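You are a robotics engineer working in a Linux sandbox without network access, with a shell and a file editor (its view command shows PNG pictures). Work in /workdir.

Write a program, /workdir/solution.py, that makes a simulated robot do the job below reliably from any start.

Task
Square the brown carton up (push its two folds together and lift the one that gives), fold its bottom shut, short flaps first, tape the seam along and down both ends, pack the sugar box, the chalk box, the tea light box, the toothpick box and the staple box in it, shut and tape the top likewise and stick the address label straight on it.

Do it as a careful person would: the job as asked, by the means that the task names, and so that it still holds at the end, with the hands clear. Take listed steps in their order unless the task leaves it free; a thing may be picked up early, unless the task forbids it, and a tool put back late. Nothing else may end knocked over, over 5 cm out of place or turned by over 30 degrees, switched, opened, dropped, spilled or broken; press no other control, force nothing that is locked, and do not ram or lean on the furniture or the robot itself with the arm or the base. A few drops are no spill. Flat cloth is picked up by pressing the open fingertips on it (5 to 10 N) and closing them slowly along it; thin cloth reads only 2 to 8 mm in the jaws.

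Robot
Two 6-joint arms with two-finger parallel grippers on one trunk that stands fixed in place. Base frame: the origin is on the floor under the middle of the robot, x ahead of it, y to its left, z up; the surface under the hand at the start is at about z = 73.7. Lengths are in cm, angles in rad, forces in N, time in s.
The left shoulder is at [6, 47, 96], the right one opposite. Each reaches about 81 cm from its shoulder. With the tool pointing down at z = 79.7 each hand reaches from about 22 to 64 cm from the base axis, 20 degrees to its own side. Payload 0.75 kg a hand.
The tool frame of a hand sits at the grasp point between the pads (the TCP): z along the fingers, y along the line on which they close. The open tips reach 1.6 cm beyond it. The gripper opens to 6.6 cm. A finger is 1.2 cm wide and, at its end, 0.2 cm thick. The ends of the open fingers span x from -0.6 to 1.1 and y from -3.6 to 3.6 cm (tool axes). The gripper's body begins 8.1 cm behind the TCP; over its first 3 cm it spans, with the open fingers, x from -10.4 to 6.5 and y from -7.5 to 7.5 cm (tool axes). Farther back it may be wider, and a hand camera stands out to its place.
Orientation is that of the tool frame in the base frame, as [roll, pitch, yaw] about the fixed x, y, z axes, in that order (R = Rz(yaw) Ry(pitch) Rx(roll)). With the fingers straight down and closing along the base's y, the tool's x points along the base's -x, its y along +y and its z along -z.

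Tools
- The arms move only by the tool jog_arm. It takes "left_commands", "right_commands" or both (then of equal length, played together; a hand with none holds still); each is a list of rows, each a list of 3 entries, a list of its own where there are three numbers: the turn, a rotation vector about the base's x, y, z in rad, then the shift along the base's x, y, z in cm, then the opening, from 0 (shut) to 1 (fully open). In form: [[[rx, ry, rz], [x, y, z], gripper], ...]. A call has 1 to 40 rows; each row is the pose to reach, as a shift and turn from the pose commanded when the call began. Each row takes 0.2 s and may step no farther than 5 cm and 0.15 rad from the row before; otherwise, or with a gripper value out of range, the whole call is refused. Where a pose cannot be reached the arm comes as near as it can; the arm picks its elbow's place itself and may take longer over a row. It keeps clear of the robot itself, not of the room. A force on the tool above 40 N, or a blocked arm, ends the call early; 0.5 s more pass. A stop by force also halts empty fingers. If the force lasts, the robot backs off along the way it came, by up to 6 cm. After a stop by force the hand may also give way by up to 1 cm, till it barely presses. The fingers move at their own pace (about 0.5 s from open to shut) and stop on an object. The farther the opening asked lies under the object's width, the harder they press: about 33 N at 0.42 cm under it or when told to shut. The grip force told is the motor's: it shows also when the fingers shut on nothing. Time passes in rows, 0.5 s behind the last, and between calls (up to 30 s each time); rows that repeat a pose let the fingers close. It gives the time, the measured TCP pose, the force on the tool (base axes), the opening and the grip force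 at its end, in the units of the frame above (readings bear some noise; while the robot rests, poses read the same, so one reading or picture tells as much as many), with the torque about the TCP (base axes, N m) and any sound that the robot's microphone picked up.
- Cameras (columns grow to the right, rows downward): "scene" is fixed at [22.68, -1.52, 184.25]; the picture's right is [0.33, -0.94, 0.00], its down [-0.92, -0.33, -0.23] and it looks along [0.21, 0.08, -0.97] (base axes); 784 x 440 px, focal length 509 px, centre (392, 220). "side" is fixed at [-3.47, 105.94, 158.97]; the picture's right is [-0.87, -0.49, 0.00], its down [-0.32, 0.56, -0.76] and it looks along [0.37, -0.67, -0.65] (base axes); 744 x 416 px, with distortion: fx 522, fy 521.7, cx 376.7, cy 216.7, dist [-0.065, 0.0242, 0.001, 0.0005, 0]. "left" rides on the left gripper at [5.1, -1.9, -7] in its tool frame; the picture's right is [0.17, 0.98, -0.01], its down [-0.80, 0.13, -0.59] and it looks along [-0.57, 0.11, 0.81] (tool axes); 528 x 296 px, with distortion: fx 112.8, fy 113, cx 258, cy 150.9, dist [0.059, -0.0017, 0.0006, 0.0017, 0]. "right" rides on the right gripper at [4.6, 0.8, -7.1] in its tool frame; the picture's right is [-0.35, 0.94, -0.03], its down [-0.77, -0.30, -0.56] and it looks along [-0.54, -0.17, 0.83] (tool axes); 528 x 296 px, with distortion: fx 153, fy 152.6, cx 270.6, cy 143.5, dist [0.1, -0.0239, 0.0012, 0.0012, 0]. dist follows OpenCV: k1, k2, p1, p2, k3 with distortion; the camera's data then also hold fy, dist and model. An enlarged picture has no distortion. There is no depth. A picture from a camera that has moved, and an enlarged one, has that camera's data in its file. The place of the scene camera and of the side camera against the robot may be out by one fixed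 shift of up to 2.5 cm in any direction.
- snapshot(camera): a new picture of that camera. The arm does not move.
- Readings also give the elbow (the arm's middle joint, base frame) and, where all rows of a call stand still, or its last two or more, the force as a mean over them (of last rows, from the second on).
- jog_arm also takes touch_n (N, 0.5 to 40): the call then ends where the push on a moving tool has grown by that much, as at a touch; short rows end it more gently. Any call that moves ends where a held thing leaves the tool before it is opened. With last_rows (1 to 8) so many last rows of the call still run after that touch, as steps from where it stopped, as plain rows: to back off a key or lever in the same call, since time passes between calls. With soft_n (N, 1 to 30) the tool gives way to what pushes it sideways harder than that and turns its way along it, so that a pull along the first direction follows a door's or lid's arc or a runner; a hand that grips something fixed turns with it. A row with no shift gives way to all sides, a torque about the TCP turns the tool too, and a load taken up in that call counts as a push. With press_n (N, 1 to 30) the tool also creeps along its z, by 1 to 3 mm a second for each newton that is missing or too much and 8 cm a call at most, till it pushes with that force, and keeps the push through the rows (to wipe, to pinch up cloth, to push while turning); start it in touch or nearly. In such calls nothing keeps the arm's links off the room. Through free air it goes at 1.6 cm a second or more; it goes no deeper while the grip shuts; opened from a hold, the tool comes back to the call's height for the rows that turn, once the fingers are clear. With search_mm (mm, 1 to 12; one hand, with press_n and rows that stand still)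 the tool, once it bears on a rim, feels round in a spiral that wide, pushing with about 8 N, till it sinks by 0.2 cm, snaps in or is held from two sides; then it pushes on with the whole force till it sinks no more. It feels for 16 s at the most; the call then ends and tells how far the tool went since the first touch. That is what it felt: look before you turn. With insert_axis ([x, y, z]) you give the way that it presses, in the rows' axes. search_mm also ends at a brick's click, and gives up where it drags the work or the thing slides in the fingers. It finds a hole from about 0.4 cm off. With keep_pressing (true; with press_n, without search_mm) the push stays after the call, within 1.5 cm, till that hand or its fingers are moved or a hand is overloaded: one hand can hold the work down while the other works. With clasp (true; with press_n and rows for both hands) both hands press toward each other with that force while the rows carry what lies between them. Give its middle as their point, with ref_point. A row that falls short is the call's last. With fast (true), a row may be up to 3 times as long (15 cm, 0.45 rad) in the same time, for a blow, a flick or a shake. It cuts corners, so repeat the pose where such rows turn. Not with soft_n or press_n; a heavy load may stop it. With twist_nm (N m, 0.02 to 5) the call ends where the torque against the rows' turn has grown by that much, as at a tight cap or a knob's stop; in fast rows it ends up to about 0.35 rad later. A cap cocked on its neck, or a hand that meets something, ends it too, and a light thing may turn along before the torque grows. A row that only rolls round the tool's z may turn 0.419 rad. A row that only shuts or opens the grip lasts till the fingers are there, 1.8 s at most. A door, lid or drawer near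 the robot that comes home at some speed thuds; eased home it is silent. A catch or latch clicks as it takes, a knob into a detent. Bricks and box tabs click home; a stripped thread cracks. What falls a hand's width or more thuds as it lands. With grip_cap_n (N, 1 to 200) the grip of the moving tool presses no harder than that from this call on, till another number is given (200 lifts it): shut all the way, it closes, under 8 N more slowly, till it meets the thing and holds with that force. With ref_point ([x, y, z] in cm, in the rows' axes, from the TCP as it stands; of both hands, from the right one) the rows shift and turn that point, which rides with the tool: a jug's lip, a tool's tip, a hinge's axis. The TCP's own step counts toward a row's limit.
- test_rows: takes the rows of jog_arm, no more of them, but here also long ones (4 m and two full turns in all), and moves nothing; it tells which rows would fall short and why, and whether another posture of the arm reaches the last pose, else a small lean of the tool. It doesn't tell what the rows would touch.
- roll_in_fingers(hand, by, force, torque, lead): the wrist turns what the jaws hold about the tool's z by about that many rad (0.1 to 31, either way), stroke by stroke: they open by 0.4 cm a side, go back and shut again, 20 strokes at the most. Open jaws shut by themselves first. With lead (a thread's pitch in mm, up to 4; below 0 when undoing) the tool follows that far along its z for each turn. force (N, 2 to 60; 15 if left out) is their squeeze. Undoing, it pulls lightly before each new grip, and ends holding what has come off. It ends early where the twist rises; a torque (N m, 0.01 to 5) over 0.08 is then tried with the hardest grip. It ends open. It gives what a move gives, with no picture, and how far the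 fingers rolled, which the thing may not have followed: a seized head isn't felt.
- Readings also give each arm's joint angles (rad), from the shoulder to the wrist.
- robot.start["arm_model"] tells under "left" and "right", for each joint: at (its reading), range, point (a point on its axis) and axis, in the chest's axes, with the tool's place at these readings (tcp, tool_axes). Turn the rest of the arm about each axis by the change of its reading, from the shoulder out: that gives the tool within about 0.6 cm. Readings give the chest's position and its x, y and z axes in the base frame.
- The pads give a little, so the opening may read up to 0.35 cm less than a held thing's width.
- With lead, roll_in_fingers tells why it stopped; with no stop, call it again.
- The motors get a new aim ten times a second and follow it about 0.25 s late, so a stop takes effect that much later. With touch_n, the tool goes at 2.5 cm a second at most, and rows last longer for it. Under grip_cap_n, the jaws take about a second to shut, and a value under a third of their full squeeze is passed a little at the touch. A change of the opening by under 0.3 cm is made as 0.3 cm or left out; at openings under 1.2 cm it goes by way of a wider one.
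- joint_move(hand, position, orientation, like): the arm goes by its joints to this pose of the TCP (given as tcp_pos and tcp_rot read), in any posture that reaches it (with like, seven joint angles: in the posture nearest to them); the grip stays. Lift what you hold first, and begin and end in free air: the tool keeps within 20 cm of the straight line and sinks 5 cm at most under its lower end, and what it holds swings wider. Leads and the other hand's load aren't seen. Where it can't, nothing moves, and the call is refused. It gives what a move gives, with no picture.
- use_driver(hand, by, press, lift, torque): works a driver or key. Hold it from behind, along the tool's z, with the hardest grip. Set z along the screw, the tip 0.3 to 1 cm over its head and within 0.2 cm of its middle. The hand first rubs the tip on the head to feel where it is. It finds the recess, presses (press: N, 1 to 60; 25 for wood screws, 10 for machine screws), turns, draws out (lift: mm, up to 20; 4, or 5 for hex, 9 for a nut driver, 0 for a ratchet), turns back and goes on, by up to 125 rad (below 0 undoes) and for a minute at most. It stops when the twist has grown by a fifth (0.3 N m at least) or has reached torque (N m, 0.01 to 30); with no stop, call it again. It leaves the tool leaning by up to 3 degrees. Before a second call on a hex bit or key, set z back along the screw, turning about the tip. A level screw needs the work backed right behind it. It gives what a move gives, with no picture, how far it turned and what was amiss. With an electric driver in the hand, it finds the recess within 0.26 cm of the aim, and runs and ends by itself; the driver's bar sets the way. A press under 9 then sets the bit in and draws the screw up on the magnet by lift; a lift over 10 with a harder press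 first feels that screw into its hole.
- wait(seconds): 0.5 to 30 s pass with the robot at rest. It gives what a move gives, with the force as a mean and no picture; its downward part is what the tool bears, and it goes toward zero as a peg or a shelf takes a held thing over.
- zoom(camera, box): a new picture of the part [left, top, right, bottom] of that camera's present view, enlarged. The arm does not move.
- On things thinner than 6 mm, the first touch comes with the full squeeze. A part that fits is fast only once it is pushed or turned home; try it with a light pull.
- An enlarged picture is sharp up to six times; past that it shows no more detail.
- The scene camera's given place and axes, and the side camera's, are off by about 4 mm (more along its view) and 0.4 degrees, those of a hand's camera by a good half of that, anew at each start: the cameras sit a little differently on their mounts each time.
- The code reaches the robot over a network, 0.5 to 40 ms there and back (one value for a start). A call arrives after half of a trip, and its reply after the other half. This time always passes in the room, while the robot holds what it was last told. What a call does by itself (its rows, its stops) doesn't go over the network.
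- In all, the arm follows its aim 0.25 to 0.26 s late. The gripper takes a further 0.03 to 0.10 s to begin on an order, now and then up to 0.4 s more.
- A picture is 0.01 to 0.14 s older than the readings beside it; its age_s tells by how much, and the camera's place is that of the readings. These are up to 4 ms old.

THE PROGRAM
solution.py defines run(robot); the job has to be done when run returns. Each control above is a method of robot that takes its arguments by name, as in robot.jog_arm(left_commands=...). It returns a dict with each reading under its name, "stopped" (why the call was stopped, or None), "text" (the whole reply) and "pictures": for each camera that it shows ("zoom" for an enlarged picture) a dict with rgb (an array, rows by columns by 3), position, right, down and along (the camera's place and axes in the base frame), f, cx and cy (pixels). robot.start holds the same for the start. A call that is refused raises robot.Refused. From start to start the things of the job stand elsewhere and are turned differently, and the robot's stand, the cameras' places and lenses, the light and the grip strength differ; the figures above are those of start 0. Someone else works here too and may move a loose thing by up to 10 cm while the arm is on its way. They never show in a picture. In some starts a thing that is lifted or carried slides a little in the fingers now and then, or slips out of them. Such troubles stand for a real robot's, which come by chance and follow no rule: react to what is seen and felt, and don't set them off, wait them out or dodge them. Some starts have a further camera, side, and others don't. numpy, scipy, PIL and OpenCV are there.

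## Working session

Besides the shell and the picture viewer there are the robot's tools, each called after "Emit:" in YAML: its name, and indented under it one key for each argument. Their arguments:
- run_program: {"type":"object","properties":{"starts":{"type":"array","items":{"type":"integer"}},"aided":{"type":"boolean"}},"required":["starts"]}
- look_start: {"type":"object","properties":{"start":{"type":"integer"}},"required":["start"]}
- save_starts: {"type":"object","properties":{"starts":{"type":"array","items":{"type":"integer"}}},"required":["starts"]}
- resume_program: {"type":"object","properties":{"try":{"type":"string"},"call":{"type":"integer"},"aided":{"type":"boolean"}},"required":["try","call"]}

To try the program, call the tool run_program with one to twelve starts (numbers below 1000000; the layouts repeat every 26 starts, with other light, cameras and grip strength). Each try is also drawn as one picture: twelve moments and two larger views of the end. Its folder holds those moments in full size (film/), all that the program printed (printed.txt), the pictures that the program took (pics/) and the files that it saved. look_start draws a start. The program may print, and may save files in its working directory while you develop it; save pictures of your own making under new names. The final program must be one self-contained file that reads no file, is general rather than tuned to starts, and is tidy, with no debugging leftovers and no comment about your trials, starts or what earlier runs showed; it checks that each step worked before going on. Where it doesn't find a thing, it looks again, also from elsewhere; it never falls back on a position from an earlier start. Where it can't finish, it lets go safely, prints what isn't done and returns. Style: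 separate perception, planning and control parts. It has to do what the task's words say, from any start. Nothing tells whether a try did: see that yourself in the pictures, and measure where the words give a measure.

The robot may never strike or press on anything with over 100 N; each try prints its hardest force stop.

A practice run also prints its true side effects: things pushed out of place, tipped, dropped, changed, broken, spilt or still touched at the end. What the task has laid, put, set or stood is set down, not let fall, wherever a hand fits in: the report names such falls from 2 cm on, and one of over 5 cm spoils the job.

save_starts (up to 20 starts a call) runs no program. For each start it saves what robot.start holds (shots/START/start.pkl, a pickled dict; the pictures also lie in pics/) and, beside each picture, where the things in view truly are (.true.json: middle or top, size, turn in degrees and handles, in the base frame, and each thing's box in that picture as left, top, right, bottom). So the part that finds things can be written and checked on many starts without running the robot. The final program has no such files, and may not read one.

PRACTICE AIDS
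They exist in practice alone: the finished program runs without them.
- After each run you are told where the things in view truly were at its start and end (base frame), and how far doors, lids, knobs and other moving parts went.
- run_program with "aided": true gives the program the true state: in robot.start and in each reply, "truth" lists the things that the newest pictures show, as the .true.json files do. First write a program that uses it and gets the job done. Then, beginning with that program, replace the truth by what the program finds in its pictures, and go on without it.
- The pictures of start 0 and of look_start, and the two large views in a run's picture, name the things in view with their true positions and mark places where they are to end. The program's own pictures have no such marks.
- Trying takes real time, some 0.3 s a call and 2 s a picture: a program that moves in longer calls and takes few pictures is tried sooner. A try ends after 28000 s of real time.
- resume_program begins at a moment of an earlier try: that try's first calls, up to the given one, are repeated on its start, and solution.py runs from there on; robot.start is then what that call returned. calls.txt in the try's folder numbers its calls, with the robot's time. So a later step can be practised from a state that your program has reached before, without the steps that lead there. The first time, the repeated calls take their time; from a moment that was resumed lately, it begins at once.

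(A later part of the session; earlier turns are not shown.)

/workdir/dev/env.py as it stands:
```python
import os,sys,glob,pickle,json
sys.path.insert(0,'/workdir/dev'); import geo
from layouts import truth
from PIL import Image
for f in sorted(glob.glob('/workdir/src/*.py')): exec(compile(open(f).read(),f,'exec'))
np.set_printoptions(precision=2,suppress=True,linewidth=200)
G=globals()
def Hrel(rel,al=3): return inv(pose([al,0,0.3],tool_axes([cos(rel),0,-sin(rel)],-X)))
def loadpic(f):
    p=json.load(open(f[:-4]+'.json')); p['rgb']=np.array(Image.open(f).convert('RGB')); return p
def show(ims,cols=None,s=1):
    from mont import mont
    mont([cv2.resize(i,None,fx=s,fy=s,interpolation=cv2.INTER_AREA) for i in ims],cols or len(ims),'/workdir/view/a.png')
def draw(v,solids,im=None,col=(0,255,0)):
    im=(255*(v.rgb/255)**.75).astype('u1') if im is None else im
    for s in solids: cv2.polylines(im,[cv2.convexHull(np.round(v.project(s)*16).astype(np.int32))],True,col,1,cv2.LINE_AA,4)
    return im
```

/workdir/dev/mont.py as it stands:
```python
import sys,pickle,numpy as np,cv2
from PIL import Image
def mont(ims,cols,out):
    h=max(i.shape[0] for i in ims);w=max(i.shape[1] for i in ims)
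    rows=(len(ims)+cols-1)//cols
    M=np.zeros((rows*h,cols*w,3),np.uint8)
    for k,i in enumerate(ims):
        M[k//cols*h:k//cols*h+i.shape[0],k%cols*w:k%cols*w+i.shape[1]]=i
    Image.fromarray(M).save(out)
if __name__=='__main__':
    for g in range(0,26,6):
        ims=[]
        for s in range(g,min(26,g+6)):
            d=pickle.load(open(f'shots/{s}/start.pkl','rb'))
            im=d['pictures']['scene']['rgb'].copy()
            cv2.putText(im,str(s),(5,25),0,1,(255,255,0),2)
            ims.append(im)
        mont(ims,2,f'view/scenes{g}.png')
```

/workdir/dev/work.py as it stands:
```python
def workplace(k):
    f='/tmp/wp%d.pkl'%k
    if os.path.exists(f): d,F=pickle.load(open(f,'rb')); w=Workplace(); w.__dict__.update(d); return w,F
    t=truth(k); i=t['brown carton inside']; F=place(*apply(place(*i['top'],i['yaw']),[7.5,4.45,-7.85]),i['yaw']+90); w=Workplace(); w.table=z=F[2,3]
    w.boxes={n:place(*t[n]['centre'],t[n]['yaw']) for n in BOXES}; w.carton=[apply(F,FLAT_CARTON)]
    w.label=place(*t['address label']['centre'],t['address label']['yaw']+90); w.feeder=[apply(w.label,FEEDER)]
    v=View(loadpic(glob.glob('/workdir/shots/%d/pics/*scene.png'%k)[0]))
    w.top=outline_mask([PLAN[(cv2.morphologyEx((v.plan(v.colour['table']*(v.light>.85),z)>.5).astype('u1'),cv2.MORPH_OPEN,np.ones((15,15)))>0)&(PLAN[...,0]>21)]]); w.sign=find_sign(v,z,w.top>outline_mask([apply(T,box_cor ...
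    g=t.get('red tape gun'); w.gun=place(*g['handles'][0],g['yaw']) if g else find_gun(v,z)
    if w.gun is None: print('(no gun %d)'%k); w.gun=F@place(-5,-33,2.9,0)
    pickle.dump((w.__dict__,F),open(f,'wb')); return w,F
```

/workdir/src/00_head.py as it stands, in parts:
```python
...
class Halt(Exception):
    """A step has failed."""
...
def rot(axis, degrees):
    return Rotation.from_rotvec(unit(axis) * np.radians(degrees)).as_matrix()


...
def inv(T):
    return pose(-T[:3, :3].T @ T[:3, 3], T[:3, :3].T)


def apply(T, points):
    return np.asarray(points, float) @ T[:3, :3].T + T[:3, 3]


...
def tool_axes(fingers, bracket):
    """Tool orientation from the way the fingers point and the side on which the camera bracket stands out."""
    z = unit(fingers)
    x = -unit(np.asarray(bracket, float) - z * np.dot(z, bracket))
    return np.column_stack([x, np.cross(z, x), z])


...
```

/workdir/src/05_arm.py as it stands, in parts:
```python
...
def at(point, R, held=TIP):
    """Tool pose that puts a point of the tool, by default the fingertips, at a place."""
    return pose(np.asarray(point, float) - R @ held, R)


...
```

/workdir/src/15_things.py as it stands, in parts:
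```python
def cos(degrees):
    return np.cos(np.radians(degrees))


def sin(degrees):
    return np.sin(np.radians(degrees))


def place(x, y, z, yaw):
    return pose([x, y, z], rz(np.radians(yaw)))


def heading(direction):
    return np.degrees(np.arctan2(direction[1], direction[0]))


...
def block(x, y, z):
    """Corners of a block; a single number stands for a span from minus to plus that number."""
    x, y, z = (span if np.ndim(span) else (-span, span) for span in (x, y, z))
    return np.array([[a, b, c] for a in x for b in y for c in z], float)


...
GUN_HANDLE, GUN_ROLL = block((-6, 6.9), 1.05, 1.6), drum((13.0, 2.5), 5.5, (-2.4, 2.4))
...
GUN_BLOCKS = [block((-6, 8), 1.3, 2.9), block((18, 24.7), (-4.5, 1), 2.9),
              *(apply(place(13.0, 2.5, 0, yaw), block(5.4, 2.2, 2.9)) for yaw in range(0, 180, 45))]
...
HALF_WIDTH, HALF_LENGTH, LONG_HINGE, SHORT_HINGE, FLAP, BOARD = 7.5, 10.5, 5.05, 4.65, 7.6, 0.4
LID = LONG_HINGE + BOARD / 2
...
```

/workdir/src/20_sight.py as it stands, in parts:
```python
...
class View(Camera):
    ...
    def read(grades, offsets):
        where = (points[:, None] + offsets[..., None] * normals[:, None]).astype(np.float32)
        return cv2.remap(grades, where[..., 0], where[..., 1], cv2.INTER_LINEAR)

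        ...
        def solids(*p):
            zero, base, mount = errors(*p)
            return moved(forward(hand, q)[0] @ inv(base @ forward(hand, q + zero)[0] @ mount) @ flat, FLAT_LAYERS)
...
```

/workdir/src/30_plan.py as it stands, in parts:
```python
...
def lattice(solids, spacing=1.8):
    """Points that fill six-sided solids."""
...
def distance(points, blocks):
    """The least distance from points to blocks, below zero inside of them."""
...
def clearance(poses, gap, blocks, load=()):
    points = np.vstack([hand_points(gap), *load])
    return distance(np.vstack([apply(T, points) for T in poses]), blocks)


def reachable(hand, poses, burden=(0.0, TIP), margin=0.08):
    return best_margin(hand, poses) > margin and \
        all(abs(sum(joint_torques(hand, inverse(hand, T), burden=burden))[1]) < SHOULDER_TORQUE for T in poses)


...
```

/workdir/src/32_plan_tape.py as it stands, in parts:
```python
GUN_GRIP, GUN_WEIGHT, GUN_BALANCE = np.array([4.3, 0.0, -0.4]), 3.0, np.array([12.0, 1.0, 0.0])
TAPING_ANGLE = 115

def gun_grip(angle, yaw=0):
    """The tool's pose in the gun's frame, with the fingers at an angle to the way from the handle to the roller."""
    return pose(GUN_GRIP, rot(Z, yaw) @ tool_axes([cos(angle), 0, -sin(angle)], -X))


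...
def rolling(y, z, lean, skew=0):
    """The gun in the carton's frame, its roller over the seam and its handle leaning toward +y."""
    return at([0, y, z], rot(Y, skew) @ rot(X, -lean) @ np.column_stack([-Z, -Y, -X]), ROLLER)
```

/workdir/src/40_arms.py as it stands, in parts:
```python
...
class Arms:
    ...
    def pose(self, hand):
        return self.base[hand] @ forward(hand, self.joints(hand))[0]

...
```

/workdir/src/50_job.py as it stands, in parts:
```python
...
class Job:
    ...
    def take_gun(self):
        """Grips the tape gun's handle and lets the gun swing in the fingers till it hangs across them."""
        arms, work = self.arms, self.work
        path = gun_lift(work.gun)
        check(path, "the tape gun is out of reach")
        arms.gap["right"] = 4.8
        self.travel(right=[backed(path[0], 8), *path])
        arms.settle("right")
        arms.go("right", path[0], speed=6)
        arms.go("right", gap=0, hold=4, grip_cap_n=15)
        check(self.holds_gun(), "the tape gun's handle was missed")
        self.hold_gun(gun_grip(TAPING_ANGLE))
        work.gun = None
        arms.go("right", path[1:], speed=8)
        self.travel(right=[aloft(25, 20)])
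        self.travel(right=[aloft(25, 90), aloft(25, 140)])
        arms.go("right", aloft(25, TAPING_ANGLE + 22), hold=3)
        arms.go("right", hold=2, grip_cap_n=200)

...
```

```bash
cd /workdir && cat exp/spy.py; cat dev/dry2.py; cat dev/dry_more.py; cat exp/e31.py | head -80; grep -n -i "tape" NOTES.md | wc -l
```

```text
import pickle, os, glob, traceback, sys, time
from PIL import Image
np.set_printoptions(precision=1, suppress=True, linewidth=160)
LOG=open('log.txt','a'); FAKE=os.getcwd()=='/tmp/dry'
def log(*a): print(*(('%.1f'%x if isinstance(x,float) else x) for x in a),file=LOG,flush=True)
class Spy:
    def __init__(s,robot):
        s.r,s.start,s.Refused,s.n,s.truth,s.k=robot,robot.start,robot.Refused,0,{},0; s.note(robot.start); s.job=None
    def note(s,r): s.fresh={t['name']:t for t in r.get('truth',[])}; s.truth.update(s.fresh)
    def __getattr__(s,name):
        def call(**k):
            r=getattr(s.r,name)(**k); s.n+=1; s.note(r)
            if name in('jog_arm','joint_move','wait') and s.job:
                A=s.job.arms; A.reading=r; o=['#%d'%s.n]
                for h in HANDS:
                    if h+'_commands' in k: o+=[h[0],A.tip(h),'e',A.tip(h)-apply(A.aim[h],TIP),'F',np.round(r[h+'_force']).astype(int),'o',r[h+'_opening']]
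                log(*o,s.state())
                ex=[l for l in r['text'].split('\n') if not l.startswith(('clock','left_','right_','chest','left joints','right joints','stops so far','stopped in'))]
                if ex or r['stopped']: log('  !%d'%s.n,(r['stopped'] or '')[:90],*ex,*([np.round(A.joints(h)-A.zero[h],2).tolist() for h in HANDS] if 'out of' in r['text'] else []))
            return r
        return call
    def state(s):
        c=s.fresh.get('brown carton')
        a={''.join(w[0] for w in n.split()[2:4]):t['now'] for n,t in s.fresh.items() if 'now' in t}
        return '| '+' '.join('%s%.0f'%kv for kv in sorted(a.items()) if abs(kv[1])>1.5 and kv[0] not in('bw','rw'))+(' C%s %d %d'%(np.array(c['centre']),c['yaw'],c['tilt']) if c else '')
def keep(v,name,solids=()):
    SPY.k+=1; im=np.ascontiguousarray((255*(v.rgb/255)**.75).astype('u1'))
    for s in solids: cv2.polylines(im,[cv2.convexHull(np.round(v.project(s)*16).astype(np.int32))],True,(0,255,0),1,cv2.LINE_AA,4)
    Image.fromarray(im).save('v%04d_%s.png'%(SPY.n,name))
_View=View.__init__
def _v(s,picture,correction=pose(),grey=None):
    _View(s,picture,correction,grey)
    if SPY.job is not None:
        SPY.view=s; pickle.dump((picture,correction.copy(),grey,dict(SPY.truth),dict(SPY.fresh),{k:v for k,v in SPY.job.arms.reading.items() if k!='pictures'},SPY.job.arms.solids(),both(SPY.job.arms.pose)),open('p%04d.pkl'%SPY.n,'wb'))
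View.__init__=_v
_fc=fit_carton
def fit_carton(view,guess,shape,spread=()):
    r=_fc(view,guess,shape,spread); keep(view,'carton',moved(r[0],shape(*r[1])) if r else moved(guess,shape(*[0]*len(spread))))
    if r:
        c=SPY.fresh.get('brown carton'); D=inv(guess)@r[0]; e=''
        if c and SPY.job.carton is not None: E=inv(r[0])@place(*c['centre'],c['yaw']+90); e='err %.1f %.1f %.0f'%(E[0,3]-7.7*np.sign(E[0,3]),E[1,3],wrap(heading(E[:3,0]),180))
        log('  fit#%d'%SPY.n,D[:2,3],'%.0f'%heading(D[:3,0]),np.round(r[1]).astype(int),e,SPY.state().split(' C')[0])
    else: log('  fit#%d None'%SPY.n,SPY.state())
    return r
def side(name,p,size=45):
    if 'side' not in SPY.cams: return
    C=SPY.cams['side']; d=np.asarray(p)-C['position']; z=d@C['along']; u,v=C['cx']+C['f']*d@C['right']/z,C['cy']+C['f']*d@C['down']/z; h=C['f']*size/z/2
    im=SPY.zoom(camera='side',box=[int(max(0,u-h)),int(max(0,v-h)),int(min(744,u+h)),int(min(416,v+h))])['pictures']['zoom']['rgb']; m=(im.shape[1]-520)//2
    Image.fromarray((255*(im[:,m:m+520]/255)**.7).astype('u1')).save('v%04d_%s.png'%(SPY.n,name))
def ck(name):
    j=SPY.job; strip=lambda o:{k:v for k,v in o.__dict__.items() if k not in('robot','arms','sight','r','job','start','Refused','view','overview','work')}
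    a=strip(j.arms); a['reading']={k:v for k,v in a['reading'].items() if k!='pictures'}
    pickle.dump((strip(j),a,strip(j.sight),strip(SPY),j.work.__dict__),open('ck_%d.pkl'%SPY.n,'wb')); log('CK',name,SPY.n,'t=%d'%j.arms.reading['clock'])
def begin(robot,at=None):
    global SPY
    SPY=Spy(robot)
    if at is None:
        SPY.cams={k:{a:b for a,b in v.items() if a!='rgb'} for k,v in robot.start['pictures'].items()}; SPY.t0=dict(SPY.truth); SPY.job=Job(SPY); return SPY.job
    j,a,s=Job.__new__(Job),Arms.__new__(Arms),Sight.__new__(Sight)
    j.work=Workplace()
    for o,d in zip((j,a,s,SPY,j.work),pickle.load(open(glob.glob('/workdir/runs/%s*/ck_%d.pkl'%at)[0],'rb'))): o.__dict__.update(d)
    j.robot=a.robot=s.robot=SPY; s.arms=a; j.overview=None; j.arms,j.sight,SPY.job=a,s,j; return j
def run(robot):
    try: main(robot)
    except Exception: log('FAIL',[(f.name,f.lineno) for f in traceback.extract_tb(sys.exc_info()[2])][2:9],traceback.format_exc().strip().split("\n")[-1])
def handpic(h,name,box=None):
    im=SPY.zoom(camera=h,box=box or SPY.job.sight.frames[h])['pictures']['zoom']['rgb']; Image.fromarray((255*(im/255)**.7).astype('u1')).save('v%04d_%s.png'%(SPY.n,name))
def true_gun():
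    t=SPY.fresh.get('red tape gun'); j=SPY.job
    if t is None or 'handles' not in t: return None
    R0=(j.arms.pose('right')@inv(j.gun_hold))[:3,:3]
    def res(x):
        R=Rotation.from_rotvec(x[:3]).as_matrix()@R0; p=x[3:]; h=np.hypot(R[0,0],R[1,0])
        return np.r_[p-t['handles'][0],p+R@[9.35,1.75,0]-t['centre'],wrap(heading(R[:,0])-t['yaw'])*0.1*h*(h>0.4),0.1*(np.degrees(np.arccos(R[2,2]))-t['tilt']),0.7*(np.abs(R[2])@[30.7,12.5,5.8]-np.diff(t['foot_top_z'])),x[:3]*0.05]
    x=optimize.least_squares(res,np.r_[0,0,0,t['handles'][0]]).x
    return pose(x[3:],Rotation.from_rotvec(x[:3]).as_matrix()@R0)
def holdtext(H): return '%s rel%.0f tw%.0f ca%.0f'%(H[:3,3],np.degrees(np.arctan2(-H[2,2],H[0,2])),np.degrees(H[0,1]),np.degrees(H[2,1]))
def gunlog():
    G=true_gun(); j=SPY.job; c=SPY.fresh.get('brown carton')
    if G is None: return 'no gun'
    K=j.carton
    if c: K=min((place(*c['centre'],c['yaw']+90)@pose(7.7*X)@place(0,0,0,a) for a in(0,180)),key=lambda T:abs(wrap(heading(T[:3,0])-45))) if j.foot>7 else K
    Q=inv(K)@G
    return 'G%s R%s ln%.0f'%(holdtext(inv(G)@j.arms.pose('right')),apply(Q,ROLLER),np.degrees(np.arctan2(-Q[1,0],-Q[2,0])))
"""dry2.py 'j.step();...' k... : runs job steps on a fake robot"""
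exec(open('/workdir/dev/env.py').read()); exec(open('/workdir/dev/work.py').read())
import traceback,types
class Fake:
    Refused=Exception
    def __init__(s):
        s.T=both(parked); s.q=both(lambda h:inverse(h,s.T[h])); s.g=both(lambda h:6.6); s.n=0; s.t=0; s.warn={}; s.start=s.read()
    def read(s):
        r=dict(text='',stopped=None,clock=s.t)
        for h in HANDS: r.update({h+'_tcp_pos':s.T[h][:3,3],h+'_tcp_rot':Rotation.from_matrix(s.T[h][:3,:3]).as_euler('xyz'),h+'_joint angles':np.insert(s.q[h]*MIRROR[h],2,0),h+'_opening':s.g[h],h+'_force':[0,0,30]})
        return r
    def joint_move(s,hand,position,orientation,like): s.T[hand]=pose(position,Rotation.from_euler('xyz',orientation).as_matrix()); return s.read()
    def wait(s,seconds): s.t+=seconds; return s.read()
    def jog_arm(s,**k):
        s.n+=1; who=[f.name for f in traceback.extract_stack() if '50_' in f.filename and f.name not in('travel','<lambda>','<genexpr>')][-1:]
        for h in HANDS:
            O=s.T[h]
            for r,p,g in k.get(h+'_commands',[]):
                T=pose(O[:3,3]+p,Rotation.from_rotvec(r).as_matrix()@O[:3,:3]); assert travel_time(s.T[h],T,5,8.59)<=1,('row too long',s.q[h],inverse(h,T,s.q[h]))
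                q=inverse(h,T,s.q[h]); m=np.minimum(q-JOINT_LOW,JOINT_HIGH-q)
                if m.min()<0.02: s.warn[(*who,h[0],'j%d'%m.argmin())]=round(m.min(),2)
                if np.abs(q-s.q[h]).max()>0.5: s.warn[(*who,h[0],'jump')]=1
                c=distance(lattice(arm_solids(h,q,6.6*g)[:-2],3),[PLATFORM]+j.work.sign+j.work.feeder)
                if c<0.8: s.warn[(*who,h[0],'hit')]=min(round(c,1),s.warn.get((*who,h[0],'hit'),9))
                s.T[h],s.q[h],s.g[h]=T,q,g*6.6
        s.t+=0.5+0.2*max(len(k.get(h+'_commands',[])) for h in HANDS); return s.read()
class NoSight:
    def __init__(s,*a): pass
    def __getattr__(s,n): return lambda *a,**k:s
Sight=NoSight; check=lambda *a:None
fit_carton=lambda v,g,shape,sp:(g,[0]*len(sp)); fit_arm=lambda *a:(np.zeros(6),pose(),pose()); find_box=lambda v,n,*a:j.work.boxes[n]
Job.flat_unmoved=lambda s:True; Job.holds_box=lambda *a:True; Job.survey=lambda s:s.park()
_r,_g=raking,gun_push
def raking(w,n): p=_r(w,n); w.boxes[n]=p[2]@inv(p[1])@w.boxes[n]; return p
def gun_push(w,F):
    p=_g(w,F)
    if p: d=p[2][:3,3]-p[1][:3,3]; w.gun=pose(d-2*unit(d))@w.gun
    return p
if os.path.exists('/workdir/dev/dry_more.py'): exec(open('/workdir/dev/dry_more.py').read())
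for k in map(int,sys.argv[2:]):
    r=Fake(); j=Job(r); j.work,j.flat=workplace(k); j.gun_home=j.work.gun
    try: exec(sys.argv[1])
    except Exception: print('FAIL',[(f.name,f.lineno) for f in traceback.extract_tb(sys.exc_info()[2])][2:8],traceback.format_exc().strip().split("\n")[-1])
    print(k,r.n,'calls %ds'%r.t,*['%s=%s'%('/'.join(a),b) for a,b in r.warn.items()])
_pf=Job.push_folds
Job.push_folds=lambda s,st,steps:(_pf(s,st,steps),-steps[-1][0])[1]
def main(robot):
    d=Dev(robot)
    d.swing('right',at([30,-40,100],tool_axes(-Z,X)))
    d.swing('left',at([30,10,100],tool_axes(-Z,X))); d.go('left',gap=0,hold=3)
    if FAKE: return
    def hit(x,z):
        P=[[x,5,100],[x,5,z]]
        r=d.raw('test_rows',left_commands=[[[0,0,0],(np.array(p)-apply(d.sent['left'],TIP)).tolist(),0] for p in P]); return r['text']
    log(hit(12,80)[:300]); log(hit(30,80)[:200])
    a,b=80,90
    for _ in range(7):
        m=(a+b)/2; a,b=(m,b) if 'body' in hit(12,m) else (a,m)
    log('top',a); z=a-1; a,b=12,26
    for _ in range(7):
        m=(a+b)/2; a,b=(m,b) if 'body' in hit(m,z) else (a,m)
    log('front',a)
13
```

```bash
cd /workdir && cat exp/gun.py | head -70; cat dev/v.py; ls runs | tail -30 | tr '\n' ' '
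```

```text
GUN_MID=np.array([9.35,1.75,0]); ROLLER=np.array([23.55,-3.35,0])
def gun_pose(t,R0):
    def res(x):
        R=Rotation.from_rotvec(x[:3]).as_matrix()@R0; p=x[3:]
        yaw=np.degrees(np.arctan2(R[1,0],R[0,0])); h=np.hypot(R[0,0],R[1,0])
        ext=np.abs(R[2])@[30.7,12.5,5.8]
        return np.r_[p-t['handles'][0],p+R@GUN_MID-t['centre'],((yaw-t['yaw']+180)%360-180)*0.1*h*(h>0.4),0.1*(np.degrees(np.arccos(R[2,2]))-t['tilt']),0.7*(ext-np.diff(t['foot_top_z'])),x[:3]*0.05]
    x=optimize.least_squares(res,np.r_[0,0,0,t['handles'][0]]).x
    return pose(x[3:],Rotation.from_rotvec(x[:3]).as_matrix()@R0)
def gun_in_hand(d,keep=True):
    T=d.pose('right')
    if FAKE or 'red tape gun' not in d.fresh: log('  no gun truth'); return
    G=gun_pose(d.fresh['red tape gun'],(T@d.v['H'])[:3,:3]); H=inv(T)@G; Q=inv(carton(d))@G
    if keep: d.v['H']=H
    log('  gun',apply(inv(H),[0,0,0]).round(1),'rel %.0f twist %.0f'%(np.degrees(np.arccos(H[2,0])),-np.degrees(H[1,0])),'rollerK',apply(Q,ROLLER).round(1),'lean %.0f side %.0f yaw %.0f'%(np.degrees(np.arctan2(-Q[1,0],-Q[2,0])),np.degrees(Q[2,2]),np.degrees(Q[1,2])))
    return Q
def gun_at(roller,lean,skew=0,cant=0):
    return at(roller,rot(Z,cant)@rot(Y,skew)@rot(X,-lean)@np.column_stack([-Z,-Y,-X]),ROLLER)
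def pitched(az,p): return rot(Z,az)@rot(Y,-p)@tool_axes(-Z,X)
def pick_gun(d,along=4.3):
    g=d.v['g']=d.truth['red tape gun']; az=g['yaw']+180
    ax=rot(Z,g['yaw'])@X; p=np.array(g['handles'][0])+ax*along+0.2*Z; L=24.5-along
    R=pitched(az,0); up=[pose(p+ax*L*(1-cs(a))*0.5+Z*L*sn(a),pitched(az,min(a,20))) for a in (10,20,35,50,62)]
    d.shift('right',[0,-14,3]); reach(d,'right',[pose(p+[0,-8,24],R),pose(p,R)]+up)
    d.go('right',[pose(p+[0,-8,24],R),pose(p+[0,0,12],R),pose(p+[0,0,6],R)],gap=5.3)
    d.go('right',pose(p,R),speed=6)
    d.go('right',gap=0,hold=4)
    d.burden['right']=(3.0,np.array([6,0,2.])); d.v['H']=inv(pose(p,R))@pose(g['handles'][0],rot(Z,g['yaw']))
    q=np.array([42,-30,108.])
    def look(): d.see('up',q-8*Z,45,('right','scene')); gun_in_hand(d)
    d.go('right',up+[pose(q,pitched(az,20))],speed=8); look()
    d.go('right',[pose(q,pitched(a,b)) for a,b in ((100,20),(25,25))])
    d.swing('right',pose(q,pitched(25,80)))
    d.go('right',pose(q+[3,1,6],pitched(25,120)),hold=2); look()
class Taper:
    def __init__(s,d): s.d=d; s.K=carton(d); d.v.setdefault('off',np.zeros(3))
    def W(s,p,l): return pose(-s.d.v['off'])@s.K@gun_at([0,*p],l,s.d.v.get("skew",0),s.d.v.get("cant",0))@inv(s.d.v['H'])
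    def look(s,keep=False,cams=('scene',),n='q',y=-8):
        d=s.d; d.see(n,apply(s.K,[0,y,6]),32,cams,True); Q=gun_in_hand(d,keep)
        if keep and Q is not None:
            H=d.v['H']; H[:3,3]=-H[:3,:3]@[4,0,0.3]; d.contact['right']=apply(H,ROLLER)
            d.v['off']=apply(carton(d)@Q,ROLLER)-apply(d.aim['right']@H,ROLLER); log('  offK',s.K[:3,:3].T@d.v['off'])
        return Q
    def fine(s,ps):
        o=[s.d.v.get('at',ps[0])]
        for p in ps: o+=[tuple(q) for q in np.linspace(o[-1],p,int(abs(p[2]-o[-1][2])//9)+2)[1:].tolist()]
        s.d.v['at']=o[-1]; return o[1:]
    def step(s,ps,f=(0,0),**k):
        d=s.d; ps=s.fine(ps); d.go('right',[s.W(p[:2],p[2]) for p in ps],speed=4,turn=15,push=s.K[:3,:3]@[0,*f]); log('>',ps[-1],f); return s.look(**k)
def peek(d,t):
    K=t.K; d.go('right',[t.W((-12,14),0),t.W((-34,10),-15)])
    d.shift('left',9*Z,push=0*Z); d.see('t',K[:3,3]+5*Z,32,('side',))
    T=K@at([1,-21,8],rot(Z,-25)@tool_axes([0,-sn(55),-cs(55)],-Z)); T0=K@pose([0,8,16],(inv(K)@T)[:3,:3])
    reach(d,'left',[T0,T]); d.go('left',[T0,pose(5*Z)@blend(T0,T,0.8),T]); d.see('t',None,0,('left',))
def hold2(up=0): return at([5.8,3,5.3+up],tool_axes([-.6,-.5,-.62],-Z),[-0.6,0,1.6])
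def bear(d,h,force):
    for _ in range(8):
        miss=force-d.reading[h+'_force'][2]
        if miss<1 or FAKE: break
        d.shift(h,-Z*np.clip(miss*0.09,0.2,0.6))
R_HOLD=tool_axes([0,-sn(28),-cs(28)],Z)
def hold2(up=0): return at([5.8,4,5.3+up],rot(Y,40)@R_HOLD,[1.1,0,1.6])
def pusher(y,z): return at([0,y,z],R_HOLD,[-0.6,0,1.6])
def by_joints(d,h,T):
    q0=inverse(h,d.aim[h],d.joints(h)); q1=best_posture(h,[T])[1]
    n=int(np.abs(q1-q0).sum()/0.1)+2; qs=[q for q in np.linspace(q0,q1,n)[1:] if abs(q[4])>0.025]
    d.play({h:([forward(h,q)[0] for q in qs],[0*Z]*len(qs))},{}); log('joints',d.joints(h),q1)
def put_gun(d,along=4.3):
    g=d.v['g']; az=g['yaw']+180; ax=rot(Z,g['yaw'])@X; p=np.array(g['handles'][0])+ax*along+0.2*Z
    q=np.array([40,-32,110.])
#!/usr/bin/env python3
"""v.py [run] pat... : montage of pictures of a run -> view/a.png"""
import sys,glob,os,numpy as np,cv2
from PIL import Image
sys.path.insert(0,os.path.dirname(__file__))
from mont import mont
a=sys.argv[1:]
if os.path.exists("/workdir/view/a.png"): os.remove("/workdir/view/a.png")
cols=2;sc=1.0;gam=1.0;out='a'
run=sorted(glob.glob('/workdir/runs/*'))[-1]
pats=[]
for x in a:
    if x.startswith('c='): cols=int(x[2:])
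    elif x.startswith('s='): sc=float(x[2:])
    elif x.startswith('g='): gam=float(x[2:])
    elif x.startswith('o='): out=x[2:]
    elif x.startswith('r='): run=glob.glob('/workdir/runs/%03d_*'%int(x[2:]))[0]
    else: pats.append((run,x))
ims=[]
for run,p in pats:
    fs=sorted(glob.glob(run+'/'+p+'.png'))+sorted(glob.glob(run+'/'+p+'.jpg')) or sorted(glob.glob(run+'/pics/'+p+'*.png'))
    for f in fs:
        im=np.array(Image.open(f).convert('RGB'))
        if gam!=1: im=(255*(im/255.)**gam).astype(np.uint8)
        if sc!=1: im=cv2.resize(im,None,fx=sc,fy=sc,interpolation=cv2.INTER_AREA if sc<1 else cv2.INTER_CUBIC)
        im=np.ascontiguousarray(im)
        cv2.putText(im,os.path.basename(f)[:-4],(3,14),0,0.45,(255,255,0),1)
        ims.append(im)
if ims: mont(ims,min(cols,len(ims)),'/workdir/view/%s.png'%out)
print(run,len(ims))
063_start8 064_start8 065_start8 066_start8 067_start8 068_start8 069_start8 070_start8 071_start8 072_start8 073_start18 073_start21 073_start8 074_start18 074_start21 074_start8 075_start18 075_start3 076_start18 076_start3 077_start18 077_start3 078_start18 079_start18 080_start18 081_start18 082_start18 083_start18 084_start18 085_start18 
```

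```bash
cd /workdir && sed -n 70,100p exp/gun.py; cat dev/env.py dev/work.py; python3 - <<'E'
exec(open('/workdir/dev/env.py').read()); exec(open('/workdir/dev/work.py').read())
for k in range(26):
    w,F=workplace(k)
    print(k,'tab%.1f'%w.table,'gun',w.gun[:2,3].round().astype(int),int(heading(w.gun[:3,0])),'lab',w.label[:2,3].round().astype(int),int(heading(w.label[:3,0])),'sign',*([w.sign[0][i,:2].round().astype(int) for i in (0,2)] if w.sign else []))
E
```

```text
    q=np.array([40,-32,110.])
    d.go('right',pose(q+4*Z,pitched(25,95))); by_joints(d,'right',pose(q,pitched(25,25)))
    d.go('right',[pose(q,pitched(100,20)),pose(q,pitched(az,20)),pose(p+22*Z+3*ax,pitched(az,-25))]); d.v['H']=inv(pose([along,0,0.2],tool_axes([cs(35),0,-sn(35)],-X)))
    d.see('t',p+12*Z,45,('side',),True); gun_in_hand(d)
    d.go('right',[pose(p+12*Z+3*ax,pitched(az,-25)),pose(p+6*Z,pitched(az,-25)),pose(p,pitched(az,-20))],speed=6)
    d.go('right',gap=5.3,hold=3); d.burden['right']=(0.,TIP); d.contact['right']=TIP; d.shift('right',20*Z)
    d.see('t',p+5*Z,45,('side',),True); log('GUN',[d.truth['red tape gun'][k] for k in ('centre','yaw','tilt')],g['centre'],g['yaw'])
def yawed(d,cm,h='right'): return pose(SHOULDER[h],rz(-cm/65))@pose(-SHOULDER[h])
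import os,sys,glob,pickle,json
sys.path.insert(0,'/workdir/dev'); import geo
from layouts import truth
from PIL import Image
for f in sorted(glob.glob('/workdir/src/*.py')): exec(compile(open(f).read(),f,'exec'))
np.set_printoptions(precision=2,suppress=True,linewidth=200)
G=globals()
def Hrel(rel,al=3): return inv(pose([al,0,0.3],tool_axes([cos(rel),0,-sin(rel)],-X)))
def loadpic(f):
    p=json.load(open(f[:-4]+'.json')); p['rgb']=np.array(Image.open(f).convert('RGB')); return p
def show(ims,cols=None,s=1):
    from mont import mont
    mont([cv2.resize(i,None,fx=s,fy=s,interpolation=cv2.INTER_AREA) for i in ims],cols or len(ims),'/workdir/view/a.png')
def draw(v,solids,im=None,col=(0,255,0)):
    im=(255*(v.rgb/255)**.75).astype('u1') if im is None else im
    for s in solids: cv2.polylines(im,[cv2.convexHull(np.round(v.project(s)*16).astype(np.int32))],True,col,1,cv2.LINE_AA,4)
    return im
def workplace(k):
    f='/tmp/wp%d.pkl'%k
    if os.path.exists(f): d,F=pickle.load(open(f,'rb')); w=Workplace(); w.__dict__.update(d); return w,F
    t=truth(k); i=t['brown carton inside']; F=place(*apply(place(*i['top'],i['yaw']),[7.5,4.45,-7.85]),i['yaw']+90); w=Workplace(); w.table=z=F[2,3]
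    w.boxes={n:place(*t[n]['centre'],t[n]['yaw']) for n in BOXES}; w.carton=[apply(F,FLAT_CARTON)]
    w.label=place(*t['address label']['centre'],t['address label']['yaw']+90); w.feeder=[apply(w.label,FEEDER)]
    v=View(loadpic(glob.glob('/workdir/shots/%d/pics/*scene.png'%k)[0]))
    w.top=outline_mask([PLAN[(cv2.morphologyEx((v.plan(v.colour['table']*(v.light>.85),z)>.5).astype('u1'),cv2.MORPH_OPEN,np.ones((15,15)))>0)&(PLAN[...,0]>21)]]); w.sign=find_sign(v,z,w.top>outline_mask([apply(T,box_corners(n)*1.8) for n,T in w.boxes.items()]))
    g=t.get('red tape gun'); w.gun=place(*g['handles'][0],g['yaw']) if g else find_gun(v,z)
    if w.gun is None: print('(no gun %d)'%k); w.gun=F@place(-5,-33,2.9,0)
    pickle.dump((w.__dict__,F),open(f,'wb')); return w,F
0 tab73.8 gun [ 44 -25] 6 lab [ 51 -40] 18 sign [70  1] [68 45]
1 tab74.2 gun [ 32 -24] -14 lab [ 39 -39] -8 sign [ 71 -15] [75 29]
2 tab74.5 gun [ 33 -33] 31 lab [ 43 -47] -3 sign [ 68 -25] [71 19]
3 tab73.9 gun [ 47 -23] 21 lab [ 59 -37] 12 sign [74 -3] [74 40]
4 tab74.2 gun [ 38 -27] -27 lab [ 30 -43] -36 sign [ 72 -21] [72 -7]
5 tab74.0 gun [ 45 -40] 10 lab [ 38 -52] -26 sign [ 64 -21] [64 -9]
6 tab74.4 gun [ 43 -36] 15 lab [ 43 -47] -14 sign [ 67 -15] [68  3]
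7 tab73.2 gun [ 37 -20] -42 lab [ 34 -44] 0 sign [ 68 -19] [68 -8]
8 tab73.2 gun [ 35 -24] -17 lab [ 35 -41] 11 sign [ 65 -18] [66  5]
9 tab74.1 gun [ 40 -40] 3 lab [ 44 -49] 3 sign [ 68 -18] [68 25]
10 tab74.6 gun [ 51 -21] -4 lab [ 48 -38] 12 sign [76 -9] [76 34]
11 tab74.2 gun [ 36 -33] 23 lab [ 53 -44] -11 sign [ 69 -23] [72 13]
12 tab75.0 gun [ 43 -32] 22 lab [ 52 -41] 8 sign [70 10] [70 34]
13 tab74.2 gun [ 36 -33] 15 lab [ 43 -44] -2 sign [ 71 -15] [72 28]
14 tab73.2 gun [ 32 -22] -34 lab [ 36 -42] -47 sign [ 72 -25] [72 -2]
15 tab74.8 gun [ 45 -33] 9 lab [ 47 -46] 0 sign [68 -3] [68 39]
16 tab74.7 gun [ 36 -28] 10 lab [ 55 -40] -20 sign [ 71 -11] [71 15]
17 tab74.4 gun [ 56 -32] 14 lab [ 53 -50] -18 sign [74  0] [74 43]
18 tab74.0 gun [ 30 -22] 13 lab [ 41 -36] -14 sign [ 69 -19] [73 23]
19 tab74.9 gun [ 40 -16] -7 lab [ 50 -34] 4 sign [69  5] [57 46]
20 tab74.4 gun [ 58 -30] 34 lab [ 53 -47] -10 sign [72 -9] [64 34]
21 tab73.9 gun [ 32 -52] 31 lab [ 36 -63] -33 sign [ 57 -42] [67  0]
22 tab74.4 gun [ 37 -19] -21 lab [ 41 -37] 4 sign [ 76 -12] [76 31]
23 tab74.2 gun [ 42 -25] -4 lab [ 55 -43] 49 sign [68 18] [66 37]
24 tab74.5 gun [ 42 -34] 5 lab [ 41 -46] -37 sign [ 67 -19] [68  1]
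25 tab74.1 gun [ 33 -26] 7 lab [ 55 -39] 9 sign [ 72 -15] [72 28]
```

```bash
cd /workdir && sed -i 's/^TAPING_ANGLE = 115/TAPING_ANGLE = 100\nON_WALL, ON_LID = HALF_LENGTH + BOARD + ROLLER_RADIUS, LID + ROLLER_RADIUS/' src/32_plan_tape.py && sed -i 's/aloft(25, TAPING_ANGLE + 22)/aloft(25, 137)/' src/50_job.py && cat >> src/32_plan_tape.py <<'E'


def rolled(*points):
    """Poses of the gun, in fine steps, through points that each give y, z, lean and skew."""
    steps = [np.linspace(a, b, int(abs(b[2] - a[2]) / 9) + 2)[1:] for a, b in zip(points, points[1:])]
    return [rolling(*point) for point in np.vstack([points[:1], *steps])]


def first_leg(foot):
    """Points up the end wall at which the tape begins, with the gun as square to it as the table lets it be."""
    def lean(z):
        return next(lean for lean in range(-80, 0, 2) if apply(rolling(0, foot + z, lean), GUN_ROLL)[:, 2].min() > 0.7)
    return [(-ON_WALL, z, lean(z), 0) for z in (2.3, 3.3, 4.2)]


def last_leg(lean, skew):
    """Points from over the seam's end round the edge and down the end wall."""
    return [(11, ON_LID + 1.2, 14, 0), (13.6, 7.2, 60, skew), (ON_WALL + 1, 4.2, lean, skew), (ON_WALL, 4, lean, skew), (ON_WALL, 0.3, lean, skew)]


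def seam_hold(up):
    """The open left hand with a fingertip on each long flap, near the seam's end."""
    return at([0, 7.5, LID + up], rot(Z, -22) @ tool_axes([0, -1, -1], -Z), [-0.6, 0, 1.6])


def wall_push(out, up=0.0):
    """The open left hand with its fingertips at the end wall."""
    return at([0, HALF_LENGTH + BOARD + out, up - 1], tool_axes([0, -sin(28), -cos(28)], Z), [-0.6, 0, 1.6])


def lid_hold(up):
    """The shut left hand on the far long flap, leaning away from the seam."""
    return at([5.8, 4, LID + up], rot(Y, 40) @ wall_push(0)[:3, :3], [1.1, 0, 1.6])


def gun_burden(hold):
    return GUN_WEIGHT, apply(inv(hold), GUN_BALANCE)


def finishing(work, carton, hold):
    """The nearest place to which the carton can be pushed so that the gun reaches down its second end, and the points for that."""
    body, others, load = lattice([block(8, 11, LID)], 3), work.solids("carton", "table"), [apply(inv(hold), lattice(GUN_BLOCKS, 3))]
    options = product(range(0, 25, 2), range(-24, 25, 8), (96, 91, 86), range(0, 29, 4))
    for far, aside, lean, skew in sorted(options, key=lambda how: how[0] * (1 + abs(how[1]) / 60) - 0.5 * how[2] + 0.03 * how[3] ** 2):
        goal, leg = carton @ pose(rot(Z, aside) @ (-far * Y)), last_leg(lean, skew)
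        path = [goal @ rolling(*point) @ hold for point in [(-1, ON_LID, 10, 0), *leg]]
        if clearance(path[-1:], 2.0, work.solids("carton"), load) > 1.5 and reachable("right", path, gun_burden(hold)) \
                and reachable("left", [goal @ lid_hold(up) for up in (4, 0)]) and distance(apply(goal, body), others) > 1.5 \
                and clearance([goal @ lid_hold(0)], 0.0, others) > 1:
            return goal, leg
    raise Halt("there is no place where the tape gun reaches the carton's second end")
E
cat > /tmp/t.py <<'E'
exec(open('/workdir/dev/env.py').read()); exec(open('/workdir/dev/work.py').read())
import time
for rel in (99,):
  hold=pose([1.1,0,0])@gun_grip(rel)
  for k in (0,5,8,18,21):
    w,F=workplace(k); w.gun=None; w.boxes={}
    for foot in (12.65,5.3):
        C=place(36,.5,w.table+foot,45); t=time.time()
        try: g,leg=finishing(w,C,hold); print(rel,k,foot,g[:2,3],leg[-1],'%.1fs'%(time.time()-t),first_leg(foot)[0])
        except Halt as e: print(rel,k,foot,e,time.time()-t)
E
python3 /tmp/t.py
```

```text
99 0 12.65 [39.61 -4.29] (12.05, 0.3, 86, 12) 0.3s (-12.05, 2.3, -80, 0)
99 0 5.3 [ 50.38 -10.33] (12.05, 0.3, 86, 20) 0.9s (-12.05, 2.3, -66, 0)
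99 5 12.65 [40.24 -3.74] (12.05, 0.3, 86, 12) 0.3s (-12.05, 2.3, -80, 0)
99 5 5.3 [ 48.73 -12.23] (12.05, 0.3, 86, 24) 1.0s (-12.05, 2.3, -66, 0)
99 8 12.65 [48.24 -6.29] (12.05, 0.3, 96, 8) 0.4s (-12.05, 2.3, -80, 0)
99 8 5.3 [ 48.73 -12.23] (12.05, 0.3, 86, 28) 1.1s (-12.05, 2.3, -66, 0)
99 18 12.65 [40.24 -3.74] (12.05, 0.3, 86, 12) 0.3s (-12.05, 2.3, -80, 0)
99 18 5.3 [51.74 -8.23] (12.05, 0.3, 86, 16) 0.9s (-12.05, 2.3, -66, 0)
99 21 12.65 [39.61 -4.29] (12.05, 0.3, 86, 12) 0.3s (-12.05, 2.3, -80, 0)
99 21 5.3 [48.78 -9.13] (12.05, 0.3, 86, 24) 1.0s (-12.05, 2.3, -66, 0)
```

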